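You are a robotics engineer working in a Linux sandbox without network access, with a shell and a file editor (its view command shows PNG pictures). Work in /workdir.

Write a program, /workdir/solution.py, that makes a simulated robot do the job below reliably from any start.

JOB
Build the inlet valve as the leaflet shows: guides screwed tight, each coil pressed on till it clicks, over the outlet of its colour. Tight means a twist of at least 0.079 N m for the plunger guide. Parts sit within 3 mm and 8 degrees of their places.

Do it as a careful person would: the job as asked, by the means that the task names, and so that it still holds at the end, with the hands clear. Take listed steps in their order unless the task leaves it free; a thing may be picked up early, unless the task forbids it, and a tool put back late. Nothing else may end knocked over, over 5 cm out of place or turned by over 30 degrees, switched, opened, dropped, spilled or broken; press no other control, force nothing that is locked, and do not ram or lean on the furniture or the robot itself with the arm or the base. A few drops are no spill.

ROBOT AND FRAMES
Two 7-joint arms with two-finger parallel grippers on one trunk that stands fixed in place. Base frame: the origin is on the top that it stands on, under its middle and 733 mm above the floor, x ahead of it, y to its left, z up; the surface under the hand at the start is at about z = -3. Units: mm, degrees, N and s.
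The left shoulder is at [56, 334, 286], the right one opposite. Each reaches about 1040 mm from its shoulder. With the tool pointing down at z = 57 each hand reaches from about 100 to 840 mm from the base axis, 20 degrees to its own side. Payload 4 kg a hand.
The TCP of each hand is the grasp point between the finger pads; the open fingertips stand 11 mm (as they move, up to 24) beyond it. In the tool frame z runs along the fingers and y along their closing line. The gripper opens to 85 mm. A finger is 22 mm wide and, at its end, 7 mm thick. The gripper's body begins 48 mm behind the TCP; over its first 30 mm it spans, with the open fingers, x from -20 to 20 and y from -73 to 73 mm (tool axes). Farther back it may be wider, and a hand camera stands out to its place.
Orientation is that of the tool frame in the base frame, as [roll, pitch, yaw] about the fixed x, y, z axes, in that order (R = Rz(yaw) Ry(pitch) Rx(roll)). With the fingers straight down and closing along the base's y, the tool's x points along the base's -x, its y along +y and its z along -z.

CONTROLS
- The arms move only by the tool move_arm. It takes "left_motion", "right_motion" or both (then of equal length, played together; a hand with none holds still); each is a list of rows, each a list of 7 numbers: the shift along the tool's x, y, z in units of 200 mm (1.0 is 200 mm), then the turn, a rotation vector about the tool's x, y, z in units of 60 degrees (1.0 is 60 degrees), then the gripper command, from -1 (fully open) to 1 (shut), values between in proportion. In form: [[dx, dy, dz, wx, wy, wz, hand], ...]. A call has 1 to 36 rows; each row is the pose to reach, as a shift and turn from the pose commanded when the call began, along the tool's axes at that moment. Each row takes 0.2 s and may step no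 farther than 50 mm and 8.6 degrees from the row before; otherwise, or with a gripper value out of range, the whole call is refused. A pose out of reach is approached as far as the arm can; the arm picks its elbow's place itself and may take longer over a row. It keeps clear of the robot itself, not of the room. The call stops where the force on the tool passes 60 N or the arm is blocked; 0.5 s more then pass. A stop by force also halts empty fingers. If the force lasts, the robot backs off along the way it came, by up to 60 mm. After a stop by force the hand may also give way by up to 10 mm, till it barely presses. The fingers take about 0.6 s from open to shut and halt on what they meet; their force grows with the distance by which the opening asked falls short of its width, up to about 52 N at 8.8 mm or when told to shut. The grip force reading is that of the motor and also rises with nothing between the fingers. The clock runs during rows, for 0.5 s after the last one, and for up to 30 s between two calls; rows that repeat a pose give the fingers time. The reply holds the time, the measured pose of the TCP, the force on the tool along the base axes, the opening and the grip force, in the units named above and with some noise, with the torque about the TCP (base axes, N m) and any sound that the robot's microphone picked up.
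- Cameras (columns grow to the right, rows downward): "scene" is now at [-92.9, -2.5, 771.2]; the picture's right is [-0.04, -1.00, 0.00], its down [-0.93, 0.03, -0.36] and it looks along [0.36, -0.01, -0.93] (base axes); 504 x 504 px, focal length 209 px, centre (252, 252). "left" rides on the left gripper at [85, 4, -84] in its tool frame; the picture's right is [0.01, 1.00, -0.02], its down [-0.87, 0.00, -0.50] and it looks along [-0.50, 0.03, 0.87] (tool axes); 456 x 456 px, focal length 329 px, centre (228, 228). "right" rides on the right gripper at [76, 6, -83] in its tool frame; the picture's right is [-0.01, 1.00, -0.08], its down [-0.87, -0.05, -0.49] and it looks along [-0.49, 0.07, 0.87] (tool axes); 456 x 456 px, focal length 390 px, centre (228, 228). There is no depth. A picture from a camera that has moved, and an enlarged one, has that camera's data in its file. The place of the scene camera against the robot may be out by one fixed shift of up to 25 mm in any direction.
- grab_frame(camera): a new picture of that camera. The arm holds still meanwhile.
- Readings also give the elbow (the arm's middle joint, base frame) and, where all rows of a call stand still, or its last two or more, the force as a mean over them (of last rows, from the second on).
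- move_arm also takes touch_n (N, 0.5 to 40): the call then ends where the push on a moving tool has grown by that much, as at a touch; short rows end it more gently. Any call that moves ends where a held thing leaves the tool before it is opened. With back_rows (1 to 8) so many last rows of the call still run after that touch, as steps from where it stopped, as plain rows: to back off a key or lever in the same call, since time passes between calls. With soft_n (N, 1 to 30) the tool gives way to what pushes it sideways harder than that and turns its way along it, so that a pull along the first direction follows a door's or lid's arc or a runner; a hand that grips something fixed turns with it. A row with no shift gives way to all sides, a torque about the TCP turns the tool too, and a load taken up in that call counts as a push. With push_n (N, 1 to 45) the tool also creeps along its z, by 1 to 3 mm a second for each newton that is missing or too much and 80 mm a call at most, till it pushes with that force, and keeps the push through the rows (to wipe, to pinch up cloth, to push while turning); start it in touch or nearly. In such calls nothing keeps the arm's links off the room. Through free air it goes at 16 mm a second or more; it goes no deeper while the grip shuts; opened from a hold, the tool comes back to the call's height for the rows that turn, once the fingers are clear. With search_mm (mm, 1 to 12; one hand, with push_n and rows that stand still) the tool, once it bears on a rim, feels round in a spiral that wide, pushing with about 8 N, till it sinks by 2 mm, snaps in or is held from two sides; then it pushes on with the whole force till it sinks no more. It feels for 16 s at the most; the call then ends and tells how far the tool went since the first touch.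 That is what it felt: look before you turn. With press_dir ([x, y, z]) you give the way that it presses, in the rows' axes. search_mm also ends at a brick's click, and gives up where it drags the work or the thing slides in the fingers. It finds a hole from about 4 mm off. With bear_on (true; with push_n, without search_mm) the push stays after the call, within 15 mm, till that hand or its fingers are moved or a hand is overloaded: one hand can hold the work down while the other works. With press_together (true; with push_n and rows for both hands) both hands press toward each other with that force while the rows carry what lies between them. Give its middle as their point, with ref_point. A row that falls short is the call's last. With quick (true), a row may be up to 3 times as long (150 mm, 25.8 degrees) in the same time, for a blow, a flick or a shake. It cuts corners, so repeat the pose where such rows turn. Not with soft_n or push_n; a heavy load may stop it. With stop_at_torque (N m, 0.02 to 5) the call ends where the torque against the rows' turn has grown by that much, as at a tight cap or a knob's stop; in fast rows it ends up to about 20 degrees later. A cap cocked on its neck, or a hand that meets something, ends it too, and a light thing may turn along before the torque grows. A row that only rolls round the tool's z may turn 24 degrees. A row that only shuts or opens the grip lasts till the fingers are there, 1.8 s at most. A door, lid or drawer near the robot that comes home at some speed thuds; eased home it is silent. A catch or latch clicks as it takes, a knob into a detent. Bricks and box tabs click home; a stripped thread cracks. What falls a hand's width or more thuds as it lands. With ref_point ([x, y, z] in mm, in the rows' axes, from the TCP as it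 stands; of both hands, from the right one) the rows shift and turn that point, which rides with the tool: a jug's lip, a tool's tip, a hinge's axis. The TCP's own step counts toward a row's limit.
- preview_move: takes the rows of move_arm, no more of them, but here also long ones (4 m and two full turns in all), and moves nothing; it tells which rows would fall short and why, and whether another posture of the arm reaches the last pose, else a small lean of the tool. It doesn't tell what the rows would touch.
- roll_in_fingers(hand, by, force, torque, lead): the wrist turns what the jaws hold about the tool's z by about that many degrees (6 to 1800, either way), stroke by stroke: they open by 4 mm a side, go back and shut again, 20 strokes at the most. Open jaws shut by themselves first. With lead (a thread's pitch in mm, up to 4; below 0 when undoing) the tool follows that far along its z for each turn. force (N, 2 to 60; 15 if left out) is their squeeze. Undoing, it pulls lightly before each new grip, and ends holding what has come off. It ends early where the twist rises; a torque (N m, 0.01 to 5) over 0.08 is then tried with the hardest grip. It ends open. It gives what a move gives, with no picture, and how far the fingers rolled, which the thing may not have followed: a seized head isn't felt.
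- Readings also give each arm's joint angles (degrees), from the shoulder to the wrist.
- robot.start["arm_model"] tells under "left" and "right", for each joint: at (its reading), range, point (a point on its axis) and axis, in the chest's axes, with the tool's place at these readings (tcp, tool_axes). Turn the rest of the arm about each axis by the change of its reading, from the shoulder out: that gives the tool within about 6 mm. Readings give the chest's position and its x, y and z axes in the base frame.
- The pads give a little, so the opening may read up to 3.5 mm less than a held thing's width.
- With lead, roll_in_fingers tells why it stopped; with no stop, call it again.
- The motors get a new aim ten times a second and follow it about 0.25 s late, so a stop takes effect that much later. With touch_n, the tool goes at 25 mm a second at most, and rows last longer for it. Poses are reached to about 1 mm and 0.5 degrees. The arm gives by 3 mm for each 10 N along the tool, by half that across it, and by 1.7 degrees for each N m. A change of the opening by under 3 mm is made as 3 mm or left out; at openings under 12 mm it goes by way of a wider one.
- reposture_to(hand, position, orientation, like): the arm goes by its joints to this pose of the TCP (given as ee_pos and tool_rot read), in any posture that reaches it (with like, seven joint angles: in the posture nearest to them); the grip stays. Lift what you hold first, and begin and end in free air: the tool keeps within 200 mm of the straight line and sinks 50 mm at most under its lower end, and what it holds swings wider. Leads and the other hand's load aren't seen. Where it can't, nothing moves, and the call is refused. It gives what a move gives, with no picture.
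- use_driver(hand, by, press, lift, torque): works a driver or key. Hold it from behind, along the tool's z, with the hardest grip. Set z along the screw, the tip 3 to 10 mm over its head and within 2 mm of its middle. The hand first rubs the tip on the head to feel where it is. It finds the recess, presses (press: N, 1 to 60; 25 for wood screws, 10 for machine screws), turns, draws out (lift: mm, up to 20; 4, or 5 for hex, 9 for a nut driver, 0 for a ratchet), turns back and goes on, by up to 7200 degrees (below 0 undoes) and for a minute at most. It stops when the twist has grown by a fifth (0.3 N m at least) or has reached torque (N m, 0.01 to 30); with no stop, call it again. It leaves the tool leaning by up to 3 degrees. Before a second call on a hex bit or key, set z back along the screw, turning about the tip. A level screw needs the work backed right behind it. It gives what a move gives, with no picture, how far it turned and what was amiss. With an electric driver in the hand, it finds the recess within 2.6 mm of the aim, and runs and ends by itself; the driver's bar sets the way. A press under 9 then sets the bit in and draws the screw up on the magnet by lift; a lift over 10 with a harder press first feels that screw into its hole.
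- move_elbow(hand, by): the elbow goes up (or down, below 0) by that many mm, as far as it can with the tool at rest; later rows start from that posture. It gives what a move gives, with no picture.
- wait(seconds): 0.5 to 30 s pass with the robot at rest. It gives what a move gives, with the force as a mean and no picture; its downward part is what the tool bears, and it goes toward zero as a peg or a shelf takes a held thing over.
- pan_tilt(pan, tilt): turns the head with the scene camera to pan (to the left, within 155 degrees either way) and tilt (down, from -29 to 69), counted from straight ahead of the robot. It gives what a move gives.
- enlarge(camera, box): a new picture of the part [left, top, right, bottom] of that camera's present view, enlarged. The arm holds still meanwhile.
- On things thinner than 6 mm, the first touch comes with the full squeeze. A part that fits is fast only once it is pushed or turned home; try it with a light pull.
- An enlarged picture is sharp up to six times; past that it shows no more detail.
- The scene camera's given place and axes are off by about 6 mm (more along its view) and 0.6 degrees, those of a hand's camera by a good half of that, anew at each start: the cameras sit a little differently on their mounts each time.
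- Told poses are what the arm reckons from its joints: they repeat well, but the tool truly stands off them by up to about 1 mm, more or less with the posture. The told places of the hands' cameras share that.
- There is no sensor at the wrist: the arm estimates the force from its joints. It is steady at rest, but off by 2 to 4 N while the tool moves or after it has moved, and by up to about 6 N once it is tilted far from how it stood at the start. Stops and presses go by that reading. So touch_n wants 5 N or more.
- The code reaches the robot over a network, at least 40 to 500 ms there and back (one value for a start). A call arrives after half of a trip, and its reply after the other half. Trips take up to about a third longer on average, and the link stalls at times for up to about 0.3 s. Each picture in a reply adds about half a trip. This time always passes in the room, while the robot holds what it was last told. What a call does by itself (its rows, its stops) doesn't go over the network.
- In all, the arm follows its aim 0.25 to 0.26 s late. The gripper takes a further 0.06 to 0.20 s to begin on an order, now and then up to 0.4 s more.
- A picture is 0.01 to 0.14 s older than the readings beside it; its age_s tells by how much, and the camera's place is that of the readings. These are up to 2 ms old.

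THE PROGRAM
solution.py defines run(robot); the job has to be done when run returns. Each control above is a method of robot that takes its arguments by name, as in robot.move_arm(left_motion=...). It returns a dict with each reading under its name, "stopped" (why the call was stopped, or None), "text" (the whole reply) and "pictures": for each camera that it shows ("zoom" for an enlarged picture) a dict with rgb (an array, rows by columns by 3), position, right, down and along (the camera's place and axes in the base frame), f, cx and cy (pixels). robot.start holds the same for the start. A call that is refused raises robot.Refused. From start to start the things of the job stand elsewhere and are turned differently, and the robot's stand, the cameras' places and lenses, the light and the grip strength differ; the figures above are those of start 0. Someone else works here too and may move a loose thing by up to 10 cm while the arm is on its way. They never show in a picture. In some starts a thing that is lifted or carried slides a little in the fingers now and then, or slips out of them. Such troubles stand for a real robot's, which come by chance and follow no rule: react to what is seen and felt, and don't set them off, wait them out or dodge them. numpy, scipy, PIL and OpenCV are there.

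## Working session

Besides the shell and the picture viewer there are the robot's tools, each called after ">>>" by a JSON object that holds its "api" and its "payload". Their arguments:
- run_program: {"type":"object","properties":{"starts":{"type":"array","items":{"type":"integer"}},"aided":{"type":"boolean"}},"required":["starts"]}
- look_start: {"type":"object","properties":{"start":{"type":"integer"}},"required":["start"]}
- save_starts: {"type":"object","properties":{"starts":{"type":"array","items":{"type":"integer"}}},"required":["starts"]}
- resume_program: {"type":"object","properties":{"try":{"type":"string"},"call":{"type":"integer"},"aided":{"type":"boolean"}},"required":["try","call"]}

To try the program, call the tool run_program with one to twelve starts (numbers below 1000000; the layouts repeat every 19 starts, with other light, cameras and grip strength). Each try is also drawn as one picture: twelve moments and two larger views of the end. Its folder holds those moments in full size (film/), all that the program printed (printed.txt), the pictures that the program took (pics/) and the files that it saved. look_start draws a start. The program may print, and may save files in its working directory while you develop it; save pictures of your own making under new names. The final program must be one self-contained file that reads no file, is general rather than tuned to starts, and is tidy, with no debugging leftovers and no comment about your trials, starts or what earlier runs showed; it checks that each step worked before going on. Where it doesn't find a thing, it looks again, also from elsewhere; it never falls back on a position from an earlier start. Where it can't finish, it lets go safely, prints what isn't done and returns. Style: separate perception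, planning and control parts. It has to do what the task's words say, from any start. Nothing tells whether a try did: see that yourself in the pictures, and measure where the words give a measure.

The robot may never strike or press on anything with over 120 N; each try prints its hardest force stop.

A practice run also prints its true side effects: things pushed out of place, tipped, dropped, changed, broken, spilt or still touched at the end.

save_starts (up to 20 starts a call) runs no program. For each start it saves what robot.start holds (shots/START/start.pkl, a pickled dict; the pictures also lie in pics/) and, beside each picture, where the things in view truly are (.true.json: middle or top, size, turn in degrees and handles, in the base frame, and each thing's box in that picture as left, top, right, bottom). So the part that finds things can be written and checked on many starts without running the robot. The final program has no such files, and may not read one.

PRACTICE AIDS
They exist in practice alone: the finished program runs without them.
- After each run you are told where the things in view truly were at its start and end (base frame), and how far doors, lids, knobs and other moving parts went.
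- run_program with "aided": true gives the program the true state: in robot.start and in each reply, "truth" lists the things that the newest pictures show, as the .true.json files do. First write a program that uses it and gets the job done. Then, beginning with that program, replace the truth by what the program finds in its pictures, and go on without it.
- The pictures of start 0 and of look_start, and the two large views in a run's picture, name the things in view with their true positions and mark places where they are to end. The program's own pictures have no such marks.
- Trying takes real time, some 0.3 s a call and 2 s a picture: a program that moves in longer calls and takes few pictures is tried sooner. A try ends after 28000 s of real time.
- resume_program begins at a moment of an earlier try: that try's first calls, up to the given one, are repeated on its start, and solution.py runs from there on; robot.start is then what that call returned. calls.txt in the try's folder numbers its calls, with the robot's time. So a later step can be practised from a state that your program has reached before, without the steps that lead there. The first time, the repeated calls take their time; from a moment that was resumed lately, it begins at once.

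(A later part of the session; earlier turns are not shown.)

```bash
cd /workdir && cat src/c_core.py src/c2_find.py
```

```text
# ======================================================================== perception


class View:
    """A picture with the place of its camera. `cover` lists (model, pose) of things that may block the sight."""
    TONES = np.array([[0.33, 0.33, 0.33], [1.0, -1.0, 0.0], [0.4, 0.4, -0.8]], np.float32)

    def __init__(self, rgb, camera, f, centre, cover=()):
        self.rgb, self.camera, self.f, self.centre = np.asarray(rgb, np.float32), camera, f, np.asarray(centre, float)
        self.told, self.cover = camera, list(cover)
        self.size = np.array(self.rgb.shape[1::-1])
        self.tones = np.log(cv2.GaussianBlur(self.rgb, (0, 0), 0.7) + 0.25 * self.rgb.mean() + 1.0) @ self.TONES.T

    @staticmethod
    def of(picture):
        axes = Rotation.from_matrix(np.array([picture["right"], picture["down"], picture["along"]], float).T)
        return View(picture["rgb"], Pose(np.array(picture["position"], float), axes.as_matrix()), picture["f"],
                    (picture["cx"] - 0.5, picture["cy"] - 0.5))

    def project(self, points):
        local = self.camera.to_local(points)
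        return self.centre + self.f * local[..., :2] / np.maximum(local[..., 2:], 1.0)

    def on_plane(self, pixels, z):
        """Where the lines of sight through these pixels meet the level plane at height z."""
        xy = (np.asarray(pixels, float) - self.centre) / self.f
        rays = np.concatenate([xy, np.ones(xy.shape[:-1] + (1,))], -1) @ self.camera.R.T
        return self.camera.p + rays * (z - self.camera.p[2]) / np.minimum(rays[..., 2:], -1e-3)

    def pixels_per_mm(self, point):
        return self.f / max(self.camera.to_local(point)[2], 1.0)

    def holds(self, pixels, border=2.0):
        return np.all((pixels > border) & (pixels < self.size - 1 - border), axis=-1)

    def levelled(self, z, scale, low, high):
        """The same sight redrawn as from straight above: a rectangle on the level z, at `scale` pixels a mm."""
        eye = self.camera.p
        camera, f, centre = Pose(eye, np.array([-Y, -X, -Z]).T), scale * (eye[2] - z), scale * (high - eye[:2])[::-1]
        rows, cols = np.indices(np.ceil(scale * (high - low)).astype(int))
        pixels = self.project(np.dstack([high[0] - rows / scale, high[1] - cols / scale, np.full(rows.shape, z)]))
        shrink = self.f / (eye[2] - z) / scale
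        source = cv2.GaussianBlur(self.rgb, (0, 0), 0.35 * shrink) if shrink > 1.5 else self.rgb
        rgb = cv2.remap(source, pixels.astype(np.float32), None, cv2.INTER_LINEAR, borderMode=cv2.BORDER_REPLICATE)
        view = View(rgb, camera, f, centre)
        view.shown = self.holds(pixels, 0.0)
        return view

    def cropped(self, corner, size):
        rgb = cv2.getRectSubPix(self.rgb, (size, size), tuple(corner + (size - 1) / 2))
        return View(rgb, self.camera, self.f, self.centre - corner)

    def silhouette(self, model, pose, grow=0):
        mask = np.zeros(self.size[::-1], np.uint8)
        for hull in model.hulls:
            points = pose.to_world(hull)
            if self.camera.to_local(points)[:, 2].min() > 5.0:
                cv2.fillConvexPoly(mask, cv2.convexHull(np.rint(8 * self.project(points)).astype(np.int32)), 1, shift=3)
        return (cv2.dilate(mask, disc(grow)) if grow else mask) > 0

    def clear(self, points, of=None):
        """Which points lie in the picture with nothing in front of them; `of` is the model that they belong to."""
        shown = self.holds(self.project(points))
        for other, at in self.cover:
            if other is not of and shown.any():
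                shown[shown] = ~other.hides(at.to_local(points[shown]), at.to_local(self.camera.p))
        return shown

    def outline(self, model, pose, spacing):
        """The model's visible edge points (model frame), their pixels, and the edges' normals in the picture."""
        points, tangents = model.edges(pose.to_local(self.camera.p), spacing)
        shown = self.clear(pose.to_world(points), model)
        points, tangents = points[shown], tangents[shown]
        pixels = self.project(pose.to_world(points))
        along = unit(self.project(pose.to_world(points + 0.1 * tangents)) - pixels)
        return points, pixels, along[:, ::-1] * [1, -1]

    @cached_property
    def edge_field(self):
        """Edge directions as doubled-angle vectors, of a length near 1 at a clear edge."""
        gx, gy = (cv2.Sobel(self.tones, -1, *d, scale=0.125) for d in ((1, 0), (0, 1)))
        xx, xy, yy = ((a * b).sum(axis=2) for a, b in ((gx, gx), (gx, gy), (gy, gy)))
        floor = max(0.02 ** 2, 6.0 * float(np.median(xx + yy)))
        return cv2.GaussianBlur(np.dstack([xx - yy, 2 * xy]) / (xx + yy + floor)[..., None], (0, 0), 0.6)

    def edge_template(self, model, pose, spacing, below=np.inf):
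        """The model's edges under a height, in the form of the edge field."""
        points, pixels, normals = self.outline(model, pose, spacing)
        keep = pose.to_world(points)[:, 2] < below
        (cols, rows), (nx, ny) = np.rint(pixels[keep]).astype(int).T, normals[keep].T
        template = np.zeros_like(self.edge_field)
        np.add.at(template, (rows, cols), np.column_stack([nx * nx - ny * ny, 2 * nx * ny]) / max(keep.sum(), 1))
        return template

    def matches(self, image, template, point, reach, count=1):
        """Slides a template over an image by up to `reach` mm: the best level shifts of `point`, with scores."""
        steps = int(np.ceil(reach * self.pixels_per_mm(point)))
        left, top, width, height = cv2.boundingRect(template.any(axis=2).astype(np.uint8))
        window = cv2.warpAffine(image, np.float32([[1, 0, steps - left], [0, 1, steps - top]]),
                                (width + 2 * steps, height + 2 * steps), flags=cv2.INTER_NEAREST)
        for rank in range(count if width else 0):
            if not rank:
                scores = cv2.matchTemplate(window, template[top:top + height, left:left + width], cv2.TM_CCORR)
            _, score, _, best = cv2.minMaxLoc(scores)
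            cv2.circle(scores, best, 10, -1.0, -1)
            yield self.on_plane(self.project(point) + best - steps, point[2]) - point, score

    def nearest_edges(self, pixels, normals, reach):
        """For each point the step along its normal (pixels) to the best edge within reach, and its clearness."""
        pitch = max(0.5, reach / 12.0)
        steps = np.arange(-np.ceil(reach / pitch) - 2, np.ceil(reach / pitch) + 3) * pitch
        line = pixels[:, None] + steps[:, None] * normals[:, None]
        aside = (normals[:, ::-1] * [1, -1])[:, None]
        profile = sum(cv2.remap(self.tones, (line + k * aside).astype(np.float32), None, cv2.INTER_CUBIC,
                                borderMode=cv2.BORDER_REPLICATE) for k in (-1.5, 0.0, 1.5)) / 3.0
        slope = norm(profile[:, 2:] - profile[:, :-2]) / (2 * pitch)
        before, middle, after = slope[:, :-2], slope[:, 1:-1], slope[:, 2:]
        merit = np.where((middle >= before) & (middle > after), middle, 0.0) * np.exp(-(steps[2:-2] / reach) ** 2)
        best = np.arange(len(pixels)), merit.argmax(axis=1)
        bend = np.minimum(before[best] - 2 * middle[best] + after[best], -1e-9)
        offset = steps[2:-2][best[1]] + pitch * np.clip(0.5 * (before[best] - after[best]) / bend, -0.5, 0.5)
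        clearness = np.where(merit[best] > 0, middle[best] ** 2 / (middle[best] ** 2 + 0.02 ** 2), 0.0)
        return offset, clearness


def disc(radius):
    return cv2.getStructuringElement(cv2.MORPH_ELLIPSE, (2 * int(radius) + 1,) * 2)


def fit_pose(views, model, pose, shift, rotation, frame=np.eye(3), reaches=(1.5, 0.8, 0.4, 0.3), spacing=0.8):
    """Fits a model's edges to pictures. Returns its pose and the share of its edges that were found there.

    `shift` and `rotation` say how far it is expected to stray along and about the frame's axes; `reaches`
    how far an edge is sought in each round.
    """
    middle = pose.to_world(model.middle)
    stiffness = np.diag((0.3 / np.maximum([*shift, *rotation], 1e-3)) ** 2)

    def moved(x):
        R = from_rotvec(frame @ x[3:])
        return Pose(middle + frame @ x[:3] + R @ (pose.p - middle), R @ pose.R)

    def misses(x):
        at = moved(x)
        return np.concatenate([np.sum((view.project(at.to_world(points)) - goals) * normals, axis=1)
                               for view, points, goals, normals in matched])

    x, share = np.zeros(6), 0.0
    for reach in reaches:
        matched, clearness, grain = [], [], []
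        for view in views:
            points, pixels, normals = view.outline(model, moved(x), spacing)
            if len(points) >= 12:
                scale = view.pixels_per_mm(middle)
                offset, clear = view.nearest_edges(pixels, normals, max(reach * scale, 1.5))
                matched.append((view, points, pixels + offset[:, None] * normals, normals / scale))
                clearness.append(clear)
                grain.append(np.full(len(clear), max(0.25 * reach, 0.15, 0.4 / scale)))
        if not matched:
            return pose, 0.0
        clearness, grain, miss = np.concatenate(clearness), np.concatenate(grain), misses(x)
        J = np.column_stack([(misses(x + 0.01 * e) - miss) / 0.01 for e in np.eye(6)])
        step = np.zeros(6)
        for widen in (4.0, 2.0, 1.5, 1.0, 1.0):
            weight = clearness / (1.0 + ((miss + J @ step) / (widen * grain)) ** 2) ** 2
            step = -np.linalg.solve(J.T @ (weight[:, None] * J) + stiffness, J.T @ (weight * miss) + stiffness @ x)
        x = x + step
        share = float(np.mean(clearness * (np.abs(miss + J @ step) < 2.0 * grain)))
    return moved(x), share


WORK_LOW, WORK_HIGH = np.array([-260.0, -640.0]), np.array([800.0, 640.0])
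HUES = {"red": (-40, 14), "orange": (14, 45), "green": (85, 180), "blue": (180, 265)}
COARSE = dict(reaches=(6.0, 3.0, 1.5, 1.0, 0.7), spacing=2.0)


@dataclass(eq=False)
class Part:
    """A loose part as it was last seen; `tilt` names the face that it rests on."""
    kind: Kind
    colour: str
    pose: Pose
    tilt: float
    score: float

    @property
    def middle(self):
        return self.pose.to_world(self.kind.shell.middle)


def best_of(scored, count=1):
    """The pairs (thing, score) with the highest scores."""
    return sorted(scored, key=lambda item: -item[1])[:count]


def find_fixture(view, model, around, reach, yaws, lean=ORIGIN):
    """Searches the table around a pose for a large thing: by its low edges first, then by all of them."""
    table = around.p[2]
    coarse, fine = (view.levelled(table, scale, WORK_LOW, WORK_HIGH) for scale in (0.3, 0.6))
    for other, at in view.cover:
        coarse.edge_field[coarse.silhouette(other, at, 4)] = 0.0
    guesses = []
    for yaw in yaws:
        pose = around.nudged((0, 0, 0), yaw * Z) @ lean
        template = coarse.edge_template(model, pose, 3.0, below=table + 60.0)
        guesses += [(pose.shifted(shift), score)
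                    for shift, score in coarse.matches(coarse.edge_field, template, pose.p, reach, 4)]
    guesses = [(pose.shifted(shift), score) for pose, _ in best_of(guesses, 60)
               for shift, score in fine.matches(fine.edge_field, fine.edge_template(model, pose, 3.0), pose.p, 20.0)]
    fits = [fit_pose([view], model, pose, (20, 20, 0), (0, 0, 10), **COARSE) for pose, _ in best_of(guesses, 5)]
    return best_of(fits)[0]


def find_near(view, model, pose, reach):
    """The pose in which a fixture appears to a camera whose place is only roughly known."""
    flat = view.levelled(pose.p[2], 0.6, pose.p[:2] - 220.0, pose.p[:2] + 220.0)
    flat.edge_field[~flat.shown] = 0.0
    guesses = [(at.shifted(shift), score) for at in (pose.shifted(rise * Z) for rise in (-12.0, 0.0, 12.0))
               for shift, score in flat.matches(flat.edge_field, flat.edge_template(model, at, 2.0), at.p, reach)]
    fits = [fit_pose([view], model, at, (10, 10, 10), (0.5, 0.5, 3), reaches=(4, 2.5, 1.5, 1, 0.6, 0.4), spacing=1.5)
            for at, _ in guesses]
    return best_of(fits + [(pose, 0.0)])[0]


def hand_eye(sightings, valve, level):
    """The error of a hand camera's told place and the valve's true pose, from views of it in several postures.

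    Each sighting is a view and the valve's pose as it appears there; `level` is the table's height.
    """
    spots = [view.outline(VALVE, seen, 10.0)[0] for view, seen in sightings]

    def misses(x):
        error, pose = ORIGIN.nudged(x[:3], x[3:6]), valve.nudged(x[6:9], x[9] * Z)
        out = [x[:6] / (3.0, 3.0, 5.0, 0.3, 0.3, 0.3), [20.0 * (pose.p[2] - level)]]
        for (view, seen), points in zip(sightings, spots):
            measured = view.camera.to_local(seen.to_world(points))
            expected = (view.told @ error).to_local(pose.to_world(points))
            out.append((expected[:, :2] * measured[:, 2:] / expected[:, 2:] - measured[:, :2]).ravel())
        return np.concatenate(out)

    x = least_squares(misses, np.zeros(10)).x
    return ORIGIN.nudged(x[:3], x[3:6]), valve.nudged(x[6:9], x[9] * Z)


def hues_of(pixels):
    hue, saturation, _ = cv2.cvtColor(np.float32(pixels)[None], cv2.COLOR_RGB2HSV)[0].T
    return (hue + 60.0) % 360.0 - 60.0, saturation


def colour_of(pixels):
    """The name of the colour that most of these RGB pixels have."""
    hue, saturation = hues_of(pixels)
    strong = saturation > np.where((hue > 85) & (hue < 265), 0.35, 0.55)
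    shares = {name: np.mean(strong & (hue > low) & (hue <= high)) for name, (low, high) in HUES.items()}
    name = max(shares, key=shares.get)
    return name if shares[name] > 0.3 else "plain"


def outlet_colours(views, valve):
    """The colour of each seat's outlet collar."""
    patch = Box(COLLAR - (2.0, 3.0, 0.1), COLLAR + (2.0, 3.0, 0.1)).surface(1.0)
    seen = []
    for seat in SEATS:
        points = valve.to_world(seat + patch)
        rgb = np.vstack([view.rgb[tuple(np.int32(view.project(points[view.clear(points)])).T[::-1])]
                         for view in views]).mean(axis=0)
        seen.append(dict(zip(("red", "green", "blue"), rgb / rgb.sum())))
    return max(permutations(COIL.colours), key=lambda order: sum(s[colour] for s, colour in zip(seen, order)))


def standing_out(flat, ground, scale):
    """Which pixels of a level surface differ clearly from the surface's own colour around them."""
    light = np.log(cv2.GaussianBlur(flat.rgb, (0, 0), 0.7 * scale) + 4.0)
    tones = np.dstack([light.mean(axis=2), -np.diff(light, axis=2)])
    off_centre = norm(np.argwhere(ground) - flat.size[::-1] / 2)
    tones -= np.median(tones[ground][off_centre <= np.percentile(off_centre, 30)], axis=0)
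    deviation = 3.0 * norm(tones / (0.6, 0.15, 0.15))
    for _ in range(2):
        plain = ground & (deviation < 3.0)
        if plain.sum() < 50:
            break
        weighted = cv2.resize(np.dstack([tones, np.ones_like(tones[..., 0])]) * plain[..., None], None,
                              fx=0.125, fy=0.125, interpolation=cv2.INTER_AREA)
        around = cv2.resize(cv2.GaussianBlur(weighted, (0, 0), 2.5 * scale), flat.size)
        excess = tones - around[..., :3] / (around[..., 3:] + 1e-4)
        scatter = np.cov(excess[plain][::5].T) + np.diag([0.12, 0.012, 0.015]) ** 2
        deviation = norm(excess @ np.linalg.cholesky(np.linalg.inv(scatter)))
    return ground & (deviation > 6.0)


class PartFinder:
    """Finds the loose parts that a view shows within a rectangle of the table."""
    PATCH, LARGEST = 60.0, 140.0

    def __init__(self, view, scene, low, high, scale):
        self.view, self.scene, self.scale = view, scene, scale
        self.flat = flat = view.levelled(scene.table, scale, low, high)
        self.free = flat.shown.copy()
        for model, pose in view.cover:
            self.free &= ~flat.silhouette(model, pose, 2.0 * scale)
        self.board, rack = flat.silhouette(BOARD, scene.valve), flat.silhouette(RACK, scene.rack)
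        self.odd, self.known = np.zeros_like(self.free), np.zeros_like(self.free)
        for ground in (self.board, ~self.board & ~rack):
            inner = self.free & (cv2.erode(np.uint8(ground), disc(1.5 * scale)) > 0)
            if inner.sum() > 600 * scale ** 2:
                self.odd |= standing_out(flat, inner, scale)
                self.known |= inner
        _, labels, stats, _ = self._blobs(self.odd)
        vast = (stats[:, 2:4].max(axis=1) > self.LARGEST * scale)[labels] & (labels > 0)
        self.known &= cv2.dilate(np.uint8(vast), disc(2 * scale)) == 0
        self.odd &= self.known

    def _blobs(self, mask):
        return cv2.connectedComponentsWithStats(cv2.morphologyEx(np.uint8(mask), cv2.MORPH_OPEN, disc(1.2 * self.scale)))

    def shows(self, points, room, bare=False):
        """Which points are in plain sight, or even on bare ground, with so many mm around them."""
        pixels = self.flat.project(points)
        inside = self.flat.holds(pixels)
        cols, rows = np.int32(pixels[inside]).T
        depth = cv2.distanceTransform(np.pad(np.uint8(self.known & ~self.odd if bare else self.free), 1), cv2.DIST_L2, 3)
        inside[inside] = depth[rows + 1, cols + 1] > room * self.scale
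        return inside

    def parts(self):
        """All that may be a part, each with a score near 1 where it is sure."""
        found, left = self._racked_plungers(), self.odd.copy()
        for part in found:
            left &= ~self.flat.silhouette(part.kind.model, part.pose, 3.0 * self.scale)
        for _ in range(30):
            count, labels, stats, _ = self._blobs(left)
            areas = stats[1:, cv2.CC_STAT_AREA] / self.scale ** 2
            if count < 2 or areas.max() < 20.0:
                break
            taken = blob = labels == areas.argmax() + 1
            for part, score in best_of(self._guesses(blob, left)):
                covered = self.flat.silhouette(part.kind.model, part.pose, 3.0 * self.scale)
                if score > 0.35 and (covered & blob).any():
                    found.append(part)
                    taken = covered
            left &= ~taken
        return found

    def _guesses(self, blob, left):
        """Resting parts that may account for a blob, or for a piece of it."""
        depth = cv2.distanceTransform(np.uint8(blob), cv2.DIST_L2, 3)
        core = np.argwhere(depth >= 0.6 * depth.max())
        seed = core[norm(core - core.mean(axis=0)).argmin()][::-1]
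        half = int(self.PATCH * self.scale)
        patch = self.flat.cropped(seed - half, 2 * half)
        evidence = np.float32(left) - np.float32(self.known & ~self.odd)
        image = np.dstack([patch.edge_field, cv2.getRectSubPix(evidence, patch.size, tuple(seed - 0.5))])
        around = cv2.circle(np.zeros(blob.shape, np.uint8), seed, half // 4, 1, -1) > 0
        colour, area = colour_of(self.flat.rgb[blob & around]), blob.sum() / self.scale ** 2
        for kind, rise in product(KINDS, (0.0, BOARD_TOP) if (self.board & blob).any() else (0.0,)):
            if colour not in kind.colours or area < 0.2 * kind.body.radius * kind.length:
                continue
            level = self.scene.table + rise
            aim = self.flat.on_plane(seed, level + min(kind.length / 2, kind.body.radius))
            for tilt, spin in kind.rests:
                for yaw in range(0, 360, 15) if tilt % 180 or kind.terminals else (0,):
                    pose = kind.resting(*aim[:2], level, yaw, tilt, spin)
                    for shift, score in patch.matches(image, self._template(patch, kind.model, pose), aim, 18.0):
                        score -= 0.05 * (tilt > 135)
                        if self.scene.over_board(aim + shift) == bool(rise):
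                            yield Part(kind, colour, pose.shifted(shift), tilt, score), score

    def _template(self, patch, model, pose):
        inside = patch.silhouette(model, pose)
        grown = [cv2.dilate(np.uint8(inside), disc(mm * self.scale)) > 0 for mm in (1.5, 4.5)]
        rim = grown[1] & ~grown[0]
        region = inside / max(inside.sum(), 1) * 0.4 - rim / max(rim.sum(), 1) * 0.3
        return np.dstack([0.5 * patch.edge_template(model, pose, 1.5), np.float32(region)])

    def _racked_plungers(self):
        """Plungers that stand in the rack or on it, found by their edges alone."""
        rack, view = self.scene.rack, View(self.view.rgb, self.view.camera, self.view.f, self.view.centre)
        view.cover = self.view.cover + [(RACK, rack)]
        guesses = []
        for y in range(-64, 65, 16):
            pose = Pose(rack.to_world((0.0, y, RACK_FLOOR)))
            if view.clear(pose.to_world([(0, 0, 10), (0, 0, 26)])).all():
                template = view.edge_template(PLUNGER.model, pose, 0.8)
                guesses += [(pose.shifted(shift), score)
                            for shift, score in view.matches(view.edge_field, template, pose.p, 10.0)]
        found = []
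        for pose, _ in best_of(guesses, 6):
            pose, share = fit_pose([view], PLUNGER.model, pose, (2, 2, 0.3), (1, 1, 0))
            if share > 0.55 and all(norm(pose.p - part.pose.p) > 6.0 for part in found):
                found.append(Part(PLUNGER, "plain", pose, 0.0, 0.3 + share))
        left = len(SEATS) - sum(step.kind is PLUNGER for step in self.scene.fitted)
        return sorted(found, key=lambda part: -part.score)[:left]


def refine_resting(views, part):
    """The exact pose of a part on the table, and the share of its edges that show there."""
    kind, frame = part.kind, part.pose.R
    spin = 10.0 if kind.terminals else 0.0
    if part.tilt % 180:
        frame, tight, loose = turn(Z, Pose(ORIGIN.p, frame[:, ::-1]).yaw), (0.0, 1.0, 10.0), (0.0, 15.0, 15.0)
    else:
        tight, loose = (0.5, 0.5, spin), (6.0, 6.0, spin)
    reaches = (3.0, 2.0, 1.2, 0.7, 0.4, 0.3)
    level = fit_pose(views, kind.model, part.pose, (4, 4, 0.15), tight, frame, reaches)
    leaning = fit_pose(views, kind.model, level[0], (4, 4, 3.0), loose, frame, reaches)
    return leaning if leaning[1] > level[1] + 0.12 else level


def refine_held(views, kind, pose, tool):
    """The exact pose of a part between the fingers, and the share of its edges that show there."""
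    spin = 3.0 if kind.terminals else 0.0

    def fits(shifts, leans, *freedom, **details):
        starts = [tool.nudged(shift, lean * Y) @ tool.inverse() @ pose for shift, lean in product(shifts, leans)]
        return best_of(fit_pose(views[-1:], kind.model, start, *freedom, tool.R, **details) for start in starts)[0]

    tool = tool.advanced(15.0)
    firm = fits([-0.8 * X, 0 * X, 0.8 * X], [0], (0.6, 0.4, 0.3), (1.0, 1.5, spin + 1.0))
    if firm[1] > 0.75:
        return firm
    slid = fits([x * X for x in (-3, 0, 3)] + [z * Z for z in (-4, 4, 8)], [0, 12, -12], (3, 0.4, 3),
                (1.0, 12.0, 2 * spin + 1.0), reaches=(2.5, 1.5, 0.8, 0.4, 0.3))
    return slid if slid[1] > firm[1] + 0.08 else firm


def refine_seated(views, kind, home):
    """The pose of a part in its place or over it, and the share of its edges that show there."""
    spin = 5.0 if kind.terminals else 0.0
    straight = best_of(fit_pose(views, kind.model, home.advanced(rise), (0.05, 0.05, 2.0), (0.5, 0.5, spin))
                       for rise in (0.0, 1.5, 3.0, 5.0, 8.0))[0]
    if straight[1] > 0.7:
        return straight
    cocked = best_of(fit_pose(views, kind.model, home.nudged(4.0 * Z, lean), (2, 2, 2), (10, 10, spin),
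                              reaches=(2.5, 1.5, 0.8, 0.4, 0.3)) for lean in [0 * X, *(12.0 * circle(6))])[0]
    return cocked if cocked[1] > straight[1] + 0.12 else straight


class Scene:
    """What is known of the table and of the things on it."""
    SURE = 0.62

    def __init__(self, valve, leaflet):
        self.valve, self.leaflet, self.rack = valve, leaflet, None
        self.fitted, self.loose, self.hints, self.mistaken = {}, [], [], []
        self.bare, self.unseen = np.empty((0, 3)), np.empty((0, 3))
        self.manifold, self.assembly = MANIFOLD, VALVE

    @property
    def table(self):
        return self.valve.p[2]

    def over_board(self, point):
        return BOARD.distance(self.valve.to_local(point) * (1, 1, 0) + Z) < 0.0

    def note_fitted(self, step, height):
        """Notes the height at which a step's part sits in the valve, or None where it does not."""
        self.fitted.pop(step, None)
        if height is not None:
            self.fitted[step] = [shape.moved(step.place + height * Z) for shape in step.kind.model.shapes]
        self.manifold = Model(*MANIFOLD.shapes, *(shape for shapes in self.fitted.values() for shape in shapes))
        self.assembly = Model(*BOARD.shapes, *self.manifold.shapes)

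    def tall_things(self):
        return [(self.manifold, self.valve), (LEAFLET_BULK, self.leaflet), (MAST, ORIGIN)]

    def things(self, but=None):
        fixed = [(BOARD, self.valve), (WALL, self.leaflet @ LEAFLET_LEAN.inverse())]
        fixed += [(RACK, self.rack)] if self.rack else []
        return self.tall_things() + fixed + [(part.kind.model, part.pose) for part in self.loose if part is not but]

    def take_in(self, finder):
        """Replaces what was believed to lie in the finder's sight by what it sees there."""
        found = [part for part in finder.parts() if part.score > 0.9 or not any(
            (part.kind, part.tilt) == (other.kind, other.tilt) and norm(part.middle - other.middle) < 10.0
            for other in self.mistaken)]
        sure = [part for part in found if part.score >= self.SURE]
        self.hints += [part.middle for part in found if part.score < self.SURE]
        self.loose = sure + [old for old in self.loose
                             if not finder.shows(old.middle[None], old.kind.model.radius)[0]
                             and all(norm(old.middle - new.middle) > 12.0 for new in sure)]
        self.unseen = self.unseen[~finder.shows(self.unseen, 10.0)]

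    def dismiss(self, part):
        """Forgets what was taken for a part, and is wary of seeing the same again."""
        if part in self.loose:
            self.loose.remove(part)
            self.mistaken.append(part)

    def wanted(self, step):
        return [part for part in self.loose if part.kind is step.kind and part.colour == step.colour]
```

```bash
cd /workdir && cat src/d_kin.py src/d2_plan.py
```

```text
# ======================================================================== planning


class Kinematics:
    """One arm as a chain of seven joints. Works on many postures at a time."""
    RADII = (68.0, 52.0, 46.0)
    LEAST_BEND = 14.0

    def __init__(self, start, side):
        model = start["arm_model"][side]
        chest = Pose(np.array(start["chest position"], float), np.array(start["chest axes"], float).T)
        self.low, self.high = np.array(model["range"], float).T
        self.low[3] = max(self.low[3], self.LEAST_BEND)
        self.at = np.array(model["at"], float)
        self.points = chest.to_world(model["point"])
        self.axes = unit(np.array(model["axis"]) @ chest.R.T)
        self.rest = Pose(chest.to_world(model["tcp"]), Rotation.from_matrix(
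            chest.R @ np.array(model["tool_axes"], float).T).as_matrix())
        points, axes, tcp, tool = (a[0] for a in self.forward(np.zeros((1, 7))))
        self.base = points[0] * [1, 1, 0]
        self.shoulder = np.array([*points[0, :2], points[1, 2]])
        self.upper, self.fore = points[3, 2] - points[1, 2], points[5, 2] - points[3, 2]
        self.hand = tcp[2] - points[5, 2]
        self.signs = np.sign([axes[i, 1 if i % 2 else 2] for i in range(7)])
        self.upright_tool = tool
        self.pedestal = Model(Box(self.base - (58, 56, 10), self.base + (56, 56, 8)), Rod(self.base, self.shoulder, 52.0),
                              Box(self.base + (-55, 0, 0), self.base + (-15, 70 * np.sign(self.base[1]), 50)))

    def forward(self, q):
        """Joint points, joint axes, TCP and tool axes for postures q (n by 7)."""
        R, t = np.tile(np.eye(3), (len(q), 1, 1)), np.zeros((len(q), 3))
        points, axes = [], []
        for i in range(7):
            points.append(R @ self.points[i] + t)
            axes.append(R @ self.axes[i])
            R = R @ turn(self.axes[i], q[:, i] - self.at[i])
            t = points[-1] - R @ self.points[i]
        return np.stack(points, 1), np.stack(axes, 1), R @ self.rest.p + t, R @ self.rest.R

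    def tool(self, q):
        _, _, p, R = self.forward(np.asarray(q, float)[None])
        return Pose(p[0], R[0])

    def bulk(self, q):
        """The arm's base and links at a posture, as a model in the base frame."""
        points, _, tcp, tool = (a[0] for a in self.forward(np.asarray(q, float)[None]))
        ends = self.shoulder, points[3], points[5], tcp - 150.0 * tool[:, 2]
        return Model(*self.pedestal.shapes, *[Rod(a, b, r) for a, b, r in zip(ends, ends[1:], self.RADII)])

    def follow(self, q, p, R, steps=4):
        """The postures nearest to q that put the tool at (p, R), and whether each does."""
        q = np.array(q, float)
        for step in range(steps + 1):
            points, axes, tcp, tool = self.forward(q)
            miss = np.hstack([(p - tcp) / 300.0, np.radians(to_rotvec(R @ tool.transpose(0, 2, 1)))])
            if step == steps:
                return q, norm(miss) < 0.003
            J = np.concatenate([np.cross(axes, tcp[:, None] - points) / 300.0, axes], 2)
            dq = J @ np.linalg.solve(J.transpose(0, 2, 1) @ J + 1e-4 * np.eye(6), miss[..., None])
            q += np.clip(np.degrees(dq[..., 0]), -20.0, 20.0)

    def solve(self, p, R, swivel):
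        """Postures for tool poses (p, R), with the elbow swivelled from its highest place."""
        reach = p - self.hand * R[:, :, 2] - self.shoulder
        length, along = norm(reach)[:, None], unit(reach)
        foot = np.minimum((self.upper ** 2 - self.fore ** 2 + length ** 2) / (2 * length), self.upper - 1.0)
        up = unit(Z - along * along[:, 2:])
        a = np.radians(swivel)[:, None]
        elbow = foot * along + np.sqrt(self.upper ** 2 - foot ** 2) * (np.cos(a) * up + np.sin(a) * np.cross(along, up))
        upper, fore = unit(elbow), unit(reach - elbow)
        hinge = unit(np.cross(upper, fore))
        frames = [np.stack([np.cross(hinge, link), hinge, link], 2) for link in (upper, fore)]
        wrist = frames[1].transpose(0, 2, 1) @ R @ self.upright_tool.T
        leans_back = np.sum(upper[:, :2] * along[:, :2], axis=1) < 0
        angles = np.column_stack([self._zyz(frames[0], leans_back), angle_between(upper, fore), self._zyz(wrist)])
        q, reached = self.follow(wrap(angles * self.signs), p, R)
        return wrap(q), reached

    def hanging(self, heading, radius, height):
        """The plain posture with the tool pointing down, at a heading and a distance from the arm's base."""
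        R = turn(Z, heading)
        q, _ = self.solve((self.base + R @ (radius, 0.0, height))[None], (R @ DOWN)[None], [0.0])
        return np.append(q[0, :6], 140.0)

    @staticmethod
    def _zyz(M, flip=False):
        s = np.where(flip, -1.0, 1.0)
        return np.degrees(np.column_stack([np.arctan2(s * M[:, 1, 2], s * M[:, 0, 2]),
                                           s * np.arccos(np.clip(M[:, 2, 2], -1, 1)),
                                           np.arctan2(s * M[:, 2, 1], -s * M[:, 2, 0])]))

    def margin(self, q):
        """Degrees left to the nearest joint limit."""
        return np.minimum(q - self.low, self.high - q).min(axis=-1)



WIDE_OPEN = 85.0
STAND_OFF = 110.0


@dataclass(eq=False)
class Option:
    """A pose for the tool, reached in a straight line from a waiting pose `back` from it."""
    tool: Pose
    cost: float = 0.0
    back: np.ndarray = field(default_factory=lambda: np.zeros(3))
    closed: float = WIDE_OPEN
    opening: float = WIDE_OPEN

    @property
    def waiting(self):
        return self.tool.shifted(self.back)


@dataclass(eq=False)
class Plan:
    """An option with the arm that takes it and that arm's posture at the waiting pose."""
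    arm: "Arm"
    option: Option
    joints: np.ndarray
    cost: float


def pinches(tips, R, width, cost):
    """Options that bring the fingertips to a point, with more or less room beside the part."""
    for spare, dearer in ((14.0, 0.0), (6.0, 0.7)):
        yield Option(Pose(tips - fingertip(width) * R[:, 2], R), cost + dearer, -STAND_OFF * R[:, 2], width, width + spare)


def end_grasps(kind, pose, by_foot=False, leans=(0, 15, -15, 30, -30, 45, -45)):
    """Grasps along a part's axis: over its top, or over its foot."""
    spins = [side + off for side in (0, 180) for off in (0, 15, -15, 30, -30)] if kind.terminals else range(0, 360, 15)
    width, height = (kind.foot_width, kind.waist - 4.0) if by_foot else (kind.width, kind.hold + 4.0)
    shallower = -kind.waist / 3 if by_foot else (kind.length - kind.hold) / 3
    for spin, lean, shallow, aside in product(spins, leans, (0, 1), (0.0, 4.0, -4.0)):
        R = turn(Z, spin) @ turn(Y, lean) @ (np.eye(3) if by_foot else DOWN)
        cost = (abs(lean) + 30 * (abs(lean) > 15)) / 7.0 + 1.5 * shallow + abs(aside) / 3.0
        cost += abs(wrap(2.0 * spin)) / 40.0 * bool(kind.terminals)
        tips = (height + shallow * shallower) * Z + R @ (aside, 0.0, 4.0)
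        yield from pinches(pose.to_world(tips), pose.R @ R, width, cost)


def side_grasps(kind, pose):
    """Grasps across the foot of a lying part, which leave its top free for the other hand."""
    across = unit(np.cross(pose.axis, Z))
    frame = np.column_stack([pose.axis, across, np.cross(pose.axis, across)])
    for roll, pitch, half_turn, depth in product((0, 10, -10, 20, -20, 32, -32), (0, 13, -13, 26, -26, 40, -40),
                                                 (0, 180), (0.65, 0.45, 0.3)):
        R = frame @ turn(X, roll) @ turn(Y, pitch) @ turn(Z, half_turn)
        tips = pose.p + (kind.waist - 11.0) * pose.axis + depth * kind.foot_width / 2 * R[:, 2]
        cost = angle_between(R[:, 2], -Z) / 20.0 + abs(pitch) / 15.0 + 5.0 * (0.65 - depth)
        yield from pinches(tips, R, kind.foot_width, cost)


def lengthwise_grasps(kind, pose):
    """Grasps by the two ends of a lying part, which serve only to move it to an easier place."""
    along = unit(pose.axis * (1, 1, 0))
    low = (pose.to_world(kind.model.corners) @ Z).min()
    middle = pose.to_world(kind.shell.middle) * (1, 1, 0) + low * Z
    for lean, y in product((0, 15, -15, 30, -30, 42, -42), (along, -along)):
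        R = np.column_stack([np.cross(y, -Z), y, -Z]) @ turn(Y, lean)
        tips = middle + (2.5 + 11.0 * abs(R[2, 0])) * Z + 3.0 * R[:, 2] * (1, 1, 0)
        yield from pinches(tips, R, kind.length + 1.0, 9.0 + abs(lean) / 10.0)


def grasps(part):
    if part.tilt == 0 or part.tilt > 135:
        return end_grasps(part.kind, part.pose, by_foot=part.tilt > 0)
    return [*side_grasps(part.kind, part.pose), *lengthwise_grasps(part.kind, part.pose)]


def placings(held, targets, rise):
    """Options that lower a held part onto each of the poses `targets`."""
    return [Option(target @ held.grip.inverse(), 0.0, rise * Z, held.width, held.width + 8.0) for target in targets]


def presentations(held, side):
    """Options that hold a part out in free air with its top toward the other hand, on the `side` (sign of y)."""
    for x, y, heading, rise in product((260, 330, 400, 470), (-90, 0, 90), (0, 30, -30, 60, -60), (0, 20, 40, 60)):
        axis = turn(Z, 90.0 * side + heading) @ turn(Y, -rise) @ X
        R = swing(held.grip.axis, axis)
        aside = [v - axis * (v @ axis) for v in (R[:, 2], -Z)]
        if norm(aside[0]) > 0.2:
            R = turn(axis, np.degrees(np.arctan2(np.cross(*aside) @ axis, np.dot(*aside)))) @ R
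        cost = (angle_between(R[:, 2], -Z) ** 2 + (90.0 - rise) ** 2 + heading ** 2) / 1000.0 + np.hypot(x - 380, y) / 100.0
        yield Option(Pose(np.array([x, y, 170.0]) - R @ held.grip.p, R), cost, -70.0 * R[:, 2], held.width, held.width + 8.0)


def viewpoints(point, distance, things, unlike=()):
    """Options from which a hand's camera has a clear sight of a point, and another one than some earlier views."""
    for yaw, lean in product(range(0, 360, 20), (0, 15, -15, -30, -45)):
        R = turn(Z, yaw) @ turn(Y, lean) @ DOWN
        eye = point - R @ turn(Y, -22.0) @ (distance * Z)
        if all(angle_between(eye - point, view.camera.p - point) > 30.0 for view in unlike) and not any(
                model.hides(at.to_local([point + 8.0 * Z]), at.to_local(eye))[0] for model, at in things):
            yield Option(Pose(eye - R @ (80.0, 5.0, -84.0), R), abs(lean) / 25.0)


@lru_cache
def hand_points(closed, opening):
    """Points all over the hand for a range of openings, and the room that each needs around it."""
    boxes = list(enumerate(hand_model(opening).shapes)) + list(enumerate(hand_model(closed).shapes))[:2]
    grain = [(4.5, 0.0)] * 2 + [(7.0, 0.0)] * 2 + [(13.0, 3.0)] * 2 + [(17.0, 7.0)] * 7
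    points = [box.surface(grain[i][0]) for i, box in boxes]
    return np.vstack(points), np.concatenate([np.full(len(p), grain[i][1]) for p, (i, _) in zip(points, boxes)])


class Planner:
    """Chooses among options and finds ways between postures that keep clear of everything."""
    SWIVELS = np.array([0.0, 25.0, -25.0, 50.0, -50.0, 80.0, -80.0])
    TRAVEL_HEIGHT, FAR = 230.0, 40.0

    def __init__(self, scene, arms):
        self.scene, self.arms = scene, arms
        self.failed = []

    def other(self, arm):
        return self.arms[arm is self.arms[0]]

    def gaps(self, points, room, things):
        """The least gap between each set of points and the things, after the room that the points need."""
        room = np.broadcast_to(room, points.shape[:-1])
        gaps = np.where(points[..., 2] - room > self.scene.table + 0.5, self.FAR, 0.0)
        extent = Box(points.reshape(-1, 3).min(axis=0), points.reshape(-1, 3).max(axis=0))
        for model, pose in things:
            if extent.distance(pose.to_world(model.middle)) < model.radius + room.max() + self.FAR:
                local = pose.to_local(points)
                near = model.bounds.distance(local) - room < self.FAR
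                if near.any():
                    gaps[near] = np.minimum(gaps[near], model.distance(local[near]) - room[near])
        return gaps.min(axis=-1)

    def link_gaps(self, arm, q, things):
        points, _, tcp, tool = arm.chain.forward(q)
        ends = (arm.chain.shoulder + points[:, 3]) / 2, points[:, 3], points[:, 5], tcp - 175.0 * tool[..., 2]
        line = np.concatenate([np.linspace(a, b, 7, axis=1) for a, b in zip(ends, ends[1:])], axis=1)
        return self.gaps(line, np.repeat(arm.chain.RADII, 7), things)

    def is_clear(self, arm, q, least):
        """Whether the whole arm, with what it holds, keeps a gap in all of these postures."""
        things = self.scene.things() + self.other(arm).bulk() + [(arm.chain.pedestal, ORIGIN)]
        points, room = hand_points(*[round(arm.opening)] * 2)
        points, room = points[::3], room[::3]
        if arm.held:
            load = arm.held.grip.to_world(arm.held.part.kind.model.bounds.corners)
            points, room = np.vstack([points, load]), np.append(room, np.zeros(len(load)))
        _, _, tcp, tool = arm.chain.forward(q)
        hand = tcp[:, None] + points @ tool.transpose(0, 2, 1)
        return min(self.gaps(hand, room, things).min(), self.link_gaps(arm, q, things).min(),
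                   hand[..., 2].min() - self.scene.table - 30.0) >= least

    def plans(self, options, arms, but=None, beside=None, least=1.0):
        """Yields workable plans, the better ones first. `but` is the part to be gripped, and `beside` the other
        arm's bulk where that arm is not parked."""
        options, ready = sorted(options, key=lambda option: option.cost), []
        things = self.scene.things(but) + (beside or []) + [(arm.chain.pedestal, ORIGIN) for arm in self.arms]
        for first in range(0, len(options), 48):
            batch = options[first:first + 48]
            free = [(option, gap) for option in batch if (gap := self._hand_gap(option, things)) >= least]
            for arm in arms:
                parked = [] if beside else self.other(arm).bulk(self.other(arm).parking)
                usable = [(option, gap) for option, gap in free if self._hand_gap(option, parked) >= 5.0]
                ready += self._postures(arm, *zip(*usable), things + parked) if usable else []
            ready.sort(key=lambda plan: plan.cost)
            while ready and (first + 48 >= len(options) or ready[0].cost < batch[-1].cost + 2.5):
                yield ready.pop(0)

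    def best(self, options, arms, **details):
        return next(self.plans(options, arms, **details), None)

    def _hand_gap(self, option, things):
        points, room = hand_points(round(option.closed), round(option.opening))
        shares = np.array([0.0, 0.15, 0.5, 1.0][:4 if option.back.any() else 1])
        swept = option.tool.to_world(points) + shares[:, None, None] * option.back
        return self.gaps(swept, room, things).min()

    def _postures(self, arm, options, gaps, things):
        """For each option that the arm can take, the plan with its best posture."""
        index, swivel = (a.ravel() for a in np.meshgrid(range(len(options)), self.SWIVELS))
        p, R, back = (np.array(a)[index] for a in zip(*((o.tool.p, o.tool.R, o.back) for o in options)))
        q, works = arm.chain.solve(p, R, swivel)
        margin, room = np.inf, np.inf
        for share in (0.0, 0.5, 1.0):
            q, reached = arm.chain.follow(q, p + share * back, R)
            works, margin = works & reached, np.minimum(margin, arm.chain.margin(q))
            room = np.minimum(room, self.link_gaps(arm, q, things))
        cost = np.array([o.cost + self._failures(arm, o) + 0.6 * max(6.0 - gap, 0.0) for o, gap in zip(options, gaps)])
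        cost = (cost[index] + (swivel / 40.0) ** 2 + np.maximum(20.0 - margin, 0.0) / 8.0 + (self.FAR - room) / 15.0
                + np.abs(q - arm.joints).max(axis=1) / 150.0)
        best = {index[i]: i for i in np.argsort(-cost) if works[i] and margin[i] > 4.0 and room[i] > 8.0}
        return [Plan(arm, options[k], q[i], cost[i]) for k, i in best.items()]

    def _failures(self, arm, option):
        return sum(4.0 for plan in self.failed if plan.arm is arm
                   and norm(plan.option.tool.p - option.tool.p) < 15.0 and plan.option.tool.turn_to(option.tool) < 20.0)

    def trace(self, arm, q, start, goal):
        """The postures on a straight line of the tool, for as long as the arm can follow it."""
        postures = [q]
        for share in np.linspace(0, 1, 2 + int(max(norm(goal.p - start.p) / 25.0, start.turn_to(goal) / 8.0)))[1:]:
            pose = start.toward(goal, share)
            q, reached = arm.chain.follow(postures[-1][None], pose.p, pose.R, 3)
            if not reached[0] or arm.chain.margin(q)[0] < 3.0:
                break
            postures.append(q[0])
        return np.array(postures)

    def arrival(self, plan):
        return self.trace(plan.arm, plan.joints, plan.option.waiting, plan.option.tool)[-1]

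    def can_go_straight(self, plan):
        arm, goal = plan.arm, plan.option.waiting
        postures = self.trace(arm, arm.joints, arm.tool, goal)
        end = arm.chain.tool(postures[-1])
        return (norm(end.p - goal.p) < 2.0 and end.turn_to(goal) < 1.0
                and np.abs(postures[-1] - plan.joints).max() < 45.0 and self.is_clear(arm, postures[1:], 5.0))

    def raised(self, arm, q):
        """The posture after lifting the tool as far toward the travelling height as it will go."""
        tool, ends = arm.chain.tool(q), [q]
        rise = self.TRAVEL_HEIGHT - tool.p[2]
        for aside in [ORIGIN.p, *(0.7 * circle(8))] if rise > 5.0 else []:
            postures = self.trace(arm, q, tool, tool.shifted(rise * (Z + aside)))
            if len(postures) > 1 and self.is_clear(arm, postures[1:], 3.0):
                ends.append(postures[-1])
                if arm.chain.tool(ends[-1]).p[2] > self.TRAVEL_HEIGHT - 30.0 and self.is_clear(arm, postures[-1:], 15.0):
                    return ends[-1]
        return max(ends, key=lambda end: arm.chain.tool(end).p[2])

    def route(self, arm, goal):
        """Postures through which the arm can go by its joints to the goal, or None."""
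        nodes = np.array([arm.joints, goal, *self._hubs(arm, goal)])
        cost = np.abs(nodes[:, None] - nodes).max(axis=2) + 15.0
        is_free = lru_cache(None)(lambda a, b: self._can_swing(arm, nodes[a], nodes[b]))
        while True:
            _, before = dijkstra(cost, indices=0, return_predecessors=True)
            if before[1] < 0:
                return None
            path = [1]
            while path[0]:
                path.insert(0, before[path[0]])
            swings = list(zip(path, path[1:]))
            blocked = next((ends for ends in reversed(swings) if not is_free(*ends)), None)
            if not blocked:
                return [q for a, b in swings for q in self._legs(arm, nodes[a], nodes[b])]
            cost[blocked] = cost[blocked[::-1]] = np.inf

    def _hubs(self, arm, goal):
        """High postures around the arm's base, with the hand rolled as it is at either end of the way."""
        for heading, (radius, height) in product(range(-150, 151, 30), ((210, 400), (400, 380))):
            q = arm.chain.hanging(heading, radius, height)
            for roll in {arm.joints[6], goal[6]}:
                if self.is_clear(arm, np.append(q[:6], roll)[None], 20.0):
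                    yield np.append(q[:6], roll)

    def _can_swing(self, arm, a, b):
        postures = np.linspace(a, b, 3 + int(np.abs(b - a).max() / 4.0))
        edge = 1 + len(postures) // 6
        return self.is_clear(arm, postures, 3.0) and self.is_clear(arm, postures[edge:-edge], 12.0)

    def _legs(self, arm, a, b):
        """A swing cut into legs on which the tool stays near the straight line."""
        tcp = arm.chain.forward(np.linspace(a, b, 9))[2]
        if Rod(tcp[0], tcp[-1] + 0.1).distance(tcp).max() < 120.0 and tcp[:, 2].min() > tcp[::8, 2].min() - 30.0:
            return [b]
        return self._legs(arm, a, (a + b) / 2) + self._legs(arm, (a + b) / 2, b)
```

```bash
cd /workdir && cat src/e_ctrl.py
```

```text
# ======================================================================== control


class Setback(Exception):
    """Something went wrong that may be tried again."""


class Refusal(Setback):
    """The robot declined a call, and nothing moved."""


class Missing(Setback):
    """A part was not found anywhere."""


class Link:
    """The line to the robot, with its latest readings and the number of clicks that it has heard."""

    def __init__(self, robot):
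        self.robot, self.readings, self.clicks = robot, dict(robot.start), 0

    def call(self, control, **arguments):
        try:
            reply = getattr(self.robot, control)(**arguments)
        except self.robot.Refused as refusal:
            raise Refusal(f"{control} was refused: {refusal}") from None
        self.readings.update(reply)
        self.clicks += any(word in str(reply.get("heard")) for word in ("snap", "click"))
        return reply

    def picture(self, camera, box=None):
        if box is None:
            return self.call("grab_frame", camera=camera)["pictures"][camera]
        return self.call("enlarge", camera=camera, box=[int(edge) for edge in box])["pictures"]["zoom"]

    def table_picture(self):
        """The scene camera's view of the table, put together from enlarged tiles."""
        whole = View.of(self.picture("scene"))
        corners = whole.project([(x, y, 0.0) for x in (-170, 720) for y in (-540, 540)])
        low, high, side = corners.min(axis=0), corners.max(axis=0), round(whole.size[0] * whole.f / 1100.0)
        counts = np.minimum(np.ceil((high - low) / side - 0.2).astype(int), whole.size // side)
        left, top = np.clip(np.rint((low + high - counts * side) / 2), 0, whole.size - counts * side)
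        tiles = [[self.picture("scene", np.array([left, top] * 2) + side * np.array([i, j, i + 1, j + 1]))
                  for i in range(counts[0])] for j in range(counts[1])]
        return dict(tiles[0][0], rgb=np.vstack([np.hstack([tile["rgb"] for tile in row]) for row in tiles]))


@dataclass
class Held:
    """A part between the fingers: its pose in the tool frame and its width there."""
    part: Part
    grip: Pose
    width: float


class Arm:
    """One arm with its hand and its camera."""

    def __init__(self, link, side):
        self.link, self.side, self.chain = link, side, Kinematics(link.readings, side)
        self.bias, self.camera_error = np.zeros(3), ORIGIN
        self.asked, self.held = WIDE_OPEN, None
        self.way_out, self.lost_at = None, None
        self.parking = self.chain.hanging(105.0 * np.sign(self.chain.base[1]), 290.0, 400.0)

    def _reading(self, name):
        return np.array(self.link.readings[f"{self.side}_{name}"], float)

    @property
    def tool(self):
        return Pose(self._reading("ee_pos") + self.bias,
                    Rotation.from_euler("xyz", self._reading("tool_rot"), degrees=True).as_matrix())

    @property
    def joints(self):
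        return self._reading("joint angles")

    @property
    def opening(self):
        return float(self._reading("opening"))

    @property
    def load(self):
        """The pose of the held part."""
        return self.tool @ self.held.grip

    @property
    def is_parked(self):
        return np.abs(self.joints - self.parking)[:4].max() < 15.0

    def bulk(self, q=None):
        tool = self.tool if q is None else self.chain.tool(q)
        return [(self.chain.bulk(self.joints if q is None else q), ORIGIN), (hand_model(round(self.opening)), tool)]

    def is_holding(self):
        return self.held is not None and self.opening > self.asked + 0.35 * self.held.part.kind.squeeze

    def _row(self, pose):
        tool = self.tool
        return [*(tool.to_local(pose.p) / 200.0).tolist(), *(to_rotvec(tool.R.T @ pose.R) / 60.0).tolist(),
                1.0 - 2.0 * self.asked / WIDE_OPEN]

    def _play(self, poses, **options):
        return self._act("move_arm", **{f"{self.side}_motion": [self._row(pose) for pose in poses]}, **options)

    def _act(self, control, **arguments):
        """Carries out a move, makes sure that the load is still there, and tells why the move stopped early."""
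        stopped = self.link.call(control, **arguments)["stopped"]
        if self.held and not self.is_holding():
            name, self.lost_at, self.held = self.held.part.kind.name, self.load.p, None
            raise Setback(f"the {name} slipped out of the fingers")
        return stopped

    def _line(self, goal, step):
        start = self.tool
        count = np.ceil(max(norm(goal.p - start.p) / step, start.turn_to(goal) / 8.0))
        return [start.toward(goal, share) for share in np.linspace(0, 1, int(np.clip(count, 1, 36)) + 1)[1:]]

    def move(self, goal, step=45.0):
        """Moves the tool in a straight line through free air."""
        stopped = self._play(self._line(goal, step))
        if stopped or norm(self.tool.p - goal.p) > 8.0:
            raise Setback(f"the {self.side} hand fell short: {stopped or 'out of reach'}")

    def feel(self, goal, force=5.0, step=1.0):
        """Moves the tool slowly toward a pose, and tells whether it touched something on the way."""
        return self._play(self._line(goal, step), touch_n=force) is not None

    def press(self, force, **options):
        """Presses straight down."""
        self._play([self.tool] * 5, push_n=force, press_dir=(self.tool.R.T @ -Z).tolist(), **options)

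    def lean_on(self, depth):
        """Aims so far below what the hand touches, slowly: the arm's own give then makes the force."""
        self._play(self._line(self.tool.shifted(-depth * Z), 0.6))

    def set_opening(self, opening):
        self.asked = float(np.clip(opening, 0.0, WIDE_OPEN))
        self._play([self.tool])

    def open_wide(self):
        if self.asked < WIDE_OPEN and not self.held:
            self.set_opening(WIDE_OPEN)

    def take(self, part, width):
        """Shuts the fingers on a part."""
        self.set_opening(width - part.kind.squeeze)
        self.held = Held(part, self.tool.inverse() @ part.pose, width)
        if not self.is_holding() or self.opening > width + 3.0:
            self.let_go()
            raise Setback(f"the grip on the {part.kind.name} failed")

    def let_go(self):
        self.held = None
        self.set_opening(self.opening + 8.0)

    def reaches(self, *poses):
        return "every row is in reach" in self.link.call(
            "preview_move", **{f"{self.side}_motion": [self._row(pose) for pose in poses]})

    def reposture(self, q, halvings=2):
        """Goes to a posture by the joints, in shorter legs where the robot finds no way for the whole."""
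        tool = self.chain.tool(q)
        try:
            stopped = self._act("reposture_to", hand=self.side, position=tool.p.tolist(), like=q.tolist(),
                                orientation=Rotation.from_matrix(tool.R).as_euler("xyz", degrees=True).tolist())
        except Refusal:
            if not halvings:
                raise
            for leg in ((self.joints + q) / 2, q):
                self.reposture(leg, halvings - 1)
        else:
            if stopped:
                raise Setback(f"the {self.side} arm was stopped: {stopped}")

    def withdraw(self, step=25.0):
        """Backs out to where it waited before it came close to something."""
        if self.way_out and norm(self.way_out.p - self.tool.p) > 3.0:
            self.move(Pose(self.way_out.p, self.tool.R), step)
        self.way_out = None

    def screw(self, by, torque):
        """Turns what stands between the fingers along its thread, and tells whether the twist rose to the torque."""
        reply = self.link.call("roll_in_fingers", hand=self.side, by=by, force=30, torque=torque,
                               lead=THREAD_LEAD if by > 0 else -THREAD_LEAD)
        self.asked = self.opening
        return "rose to the torque" in str(reply["stopped"])

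    def look(self, cover=(), point=None, around=30.0):
        """The camera's whole view and, where a point is given, an enlarged one of its surroundings."""
        views = [self._view(self.link.picture(self.side), cover)]
        if point is not None:
            whole = views[0]
            half = min(around * whole.pixels_per_mm(point), whole.size[0] / 2)
            centre = np.clip(whole.project(point), half, whole.size - half)
            corner = np.floor(centre - half)
            views.append(self._view(self.link.picture(self.side, [*corner, *(corner + np.floor(2 * half))]), cover))
        return views

    def _view(self, picture, cover):
        view = View.of(picture)
        view.told = view.told.shifted(self.bias)
        view.camera = view.told @ self.camera_error
        view.cover = [(hand_model(round(self.opening), False), self.tool), *cover]
        return view


class Driver:
    """Brings the arms to the poses that the planner chose."""

    def __init__(self, planner):
        self.planner = planner

    def go(self, plan):
        """Takes the plan's arm to its waiting pose; the other arm makes way unless it holds a part."""
        arm, option, other = plan.arm, plan.option, self.planner.other(plan.arm)
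        if not other.held:
            self.park(other)
        arm.way_out = None
        try:
            if not (self.planner.can_go_straight(plan) and arm.reaches(option.waiting, option.tool)):
                self._swing(arm, self.planner.raised(arm, plan.joints))
                if not arm.reaches(option.waiting, option.tool):
                    raise Setback(f"the {arm.side} hand cannot reach its goal")
            arm.move(option.waiting)
        except Setback:
            self.planner.failed.append(plan)
            raise
        arm.way_out = option.waiting

    def park(self, arm):
        if not arm.is_parked:
            self._swing(arm, np.append(arm.parking[:6], np.clip(arm.joints[6], -120.0, 120.0)))

    def _swing(self, arm, goal):
        arm.way_out = None
        rise = arm.chain.tool(self.planner.raised(arm, arm.joints)).p - arm.chain.tool(arm.joints).p
        if rise[2] > 5.0:
            arm.move(arm.tool.shifted(rise))
        route = self.planner.route(arm, goal)
        if route is None:
            raise Setback(f"there is no free way for the {arm.side} arm")
        for q in route:
            arm.reposture(q)


def tuck_away(arm):
    """Parks an arm before the scene is known: high up, and swinging close to its base."""
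    if arm.tool.p[2] < 380.0:
        arm.move(arm.tool.shifted((390.0 - arm.tool.p[2]) * Z))
    for heading in (0.0, 45.0, 90.0):
        arm.reposture(arm.chain.hanging(heading * np.sign(arm.chain.base[1]), 210.0, 400.0))
    arm.reposture(arm.parking)
```

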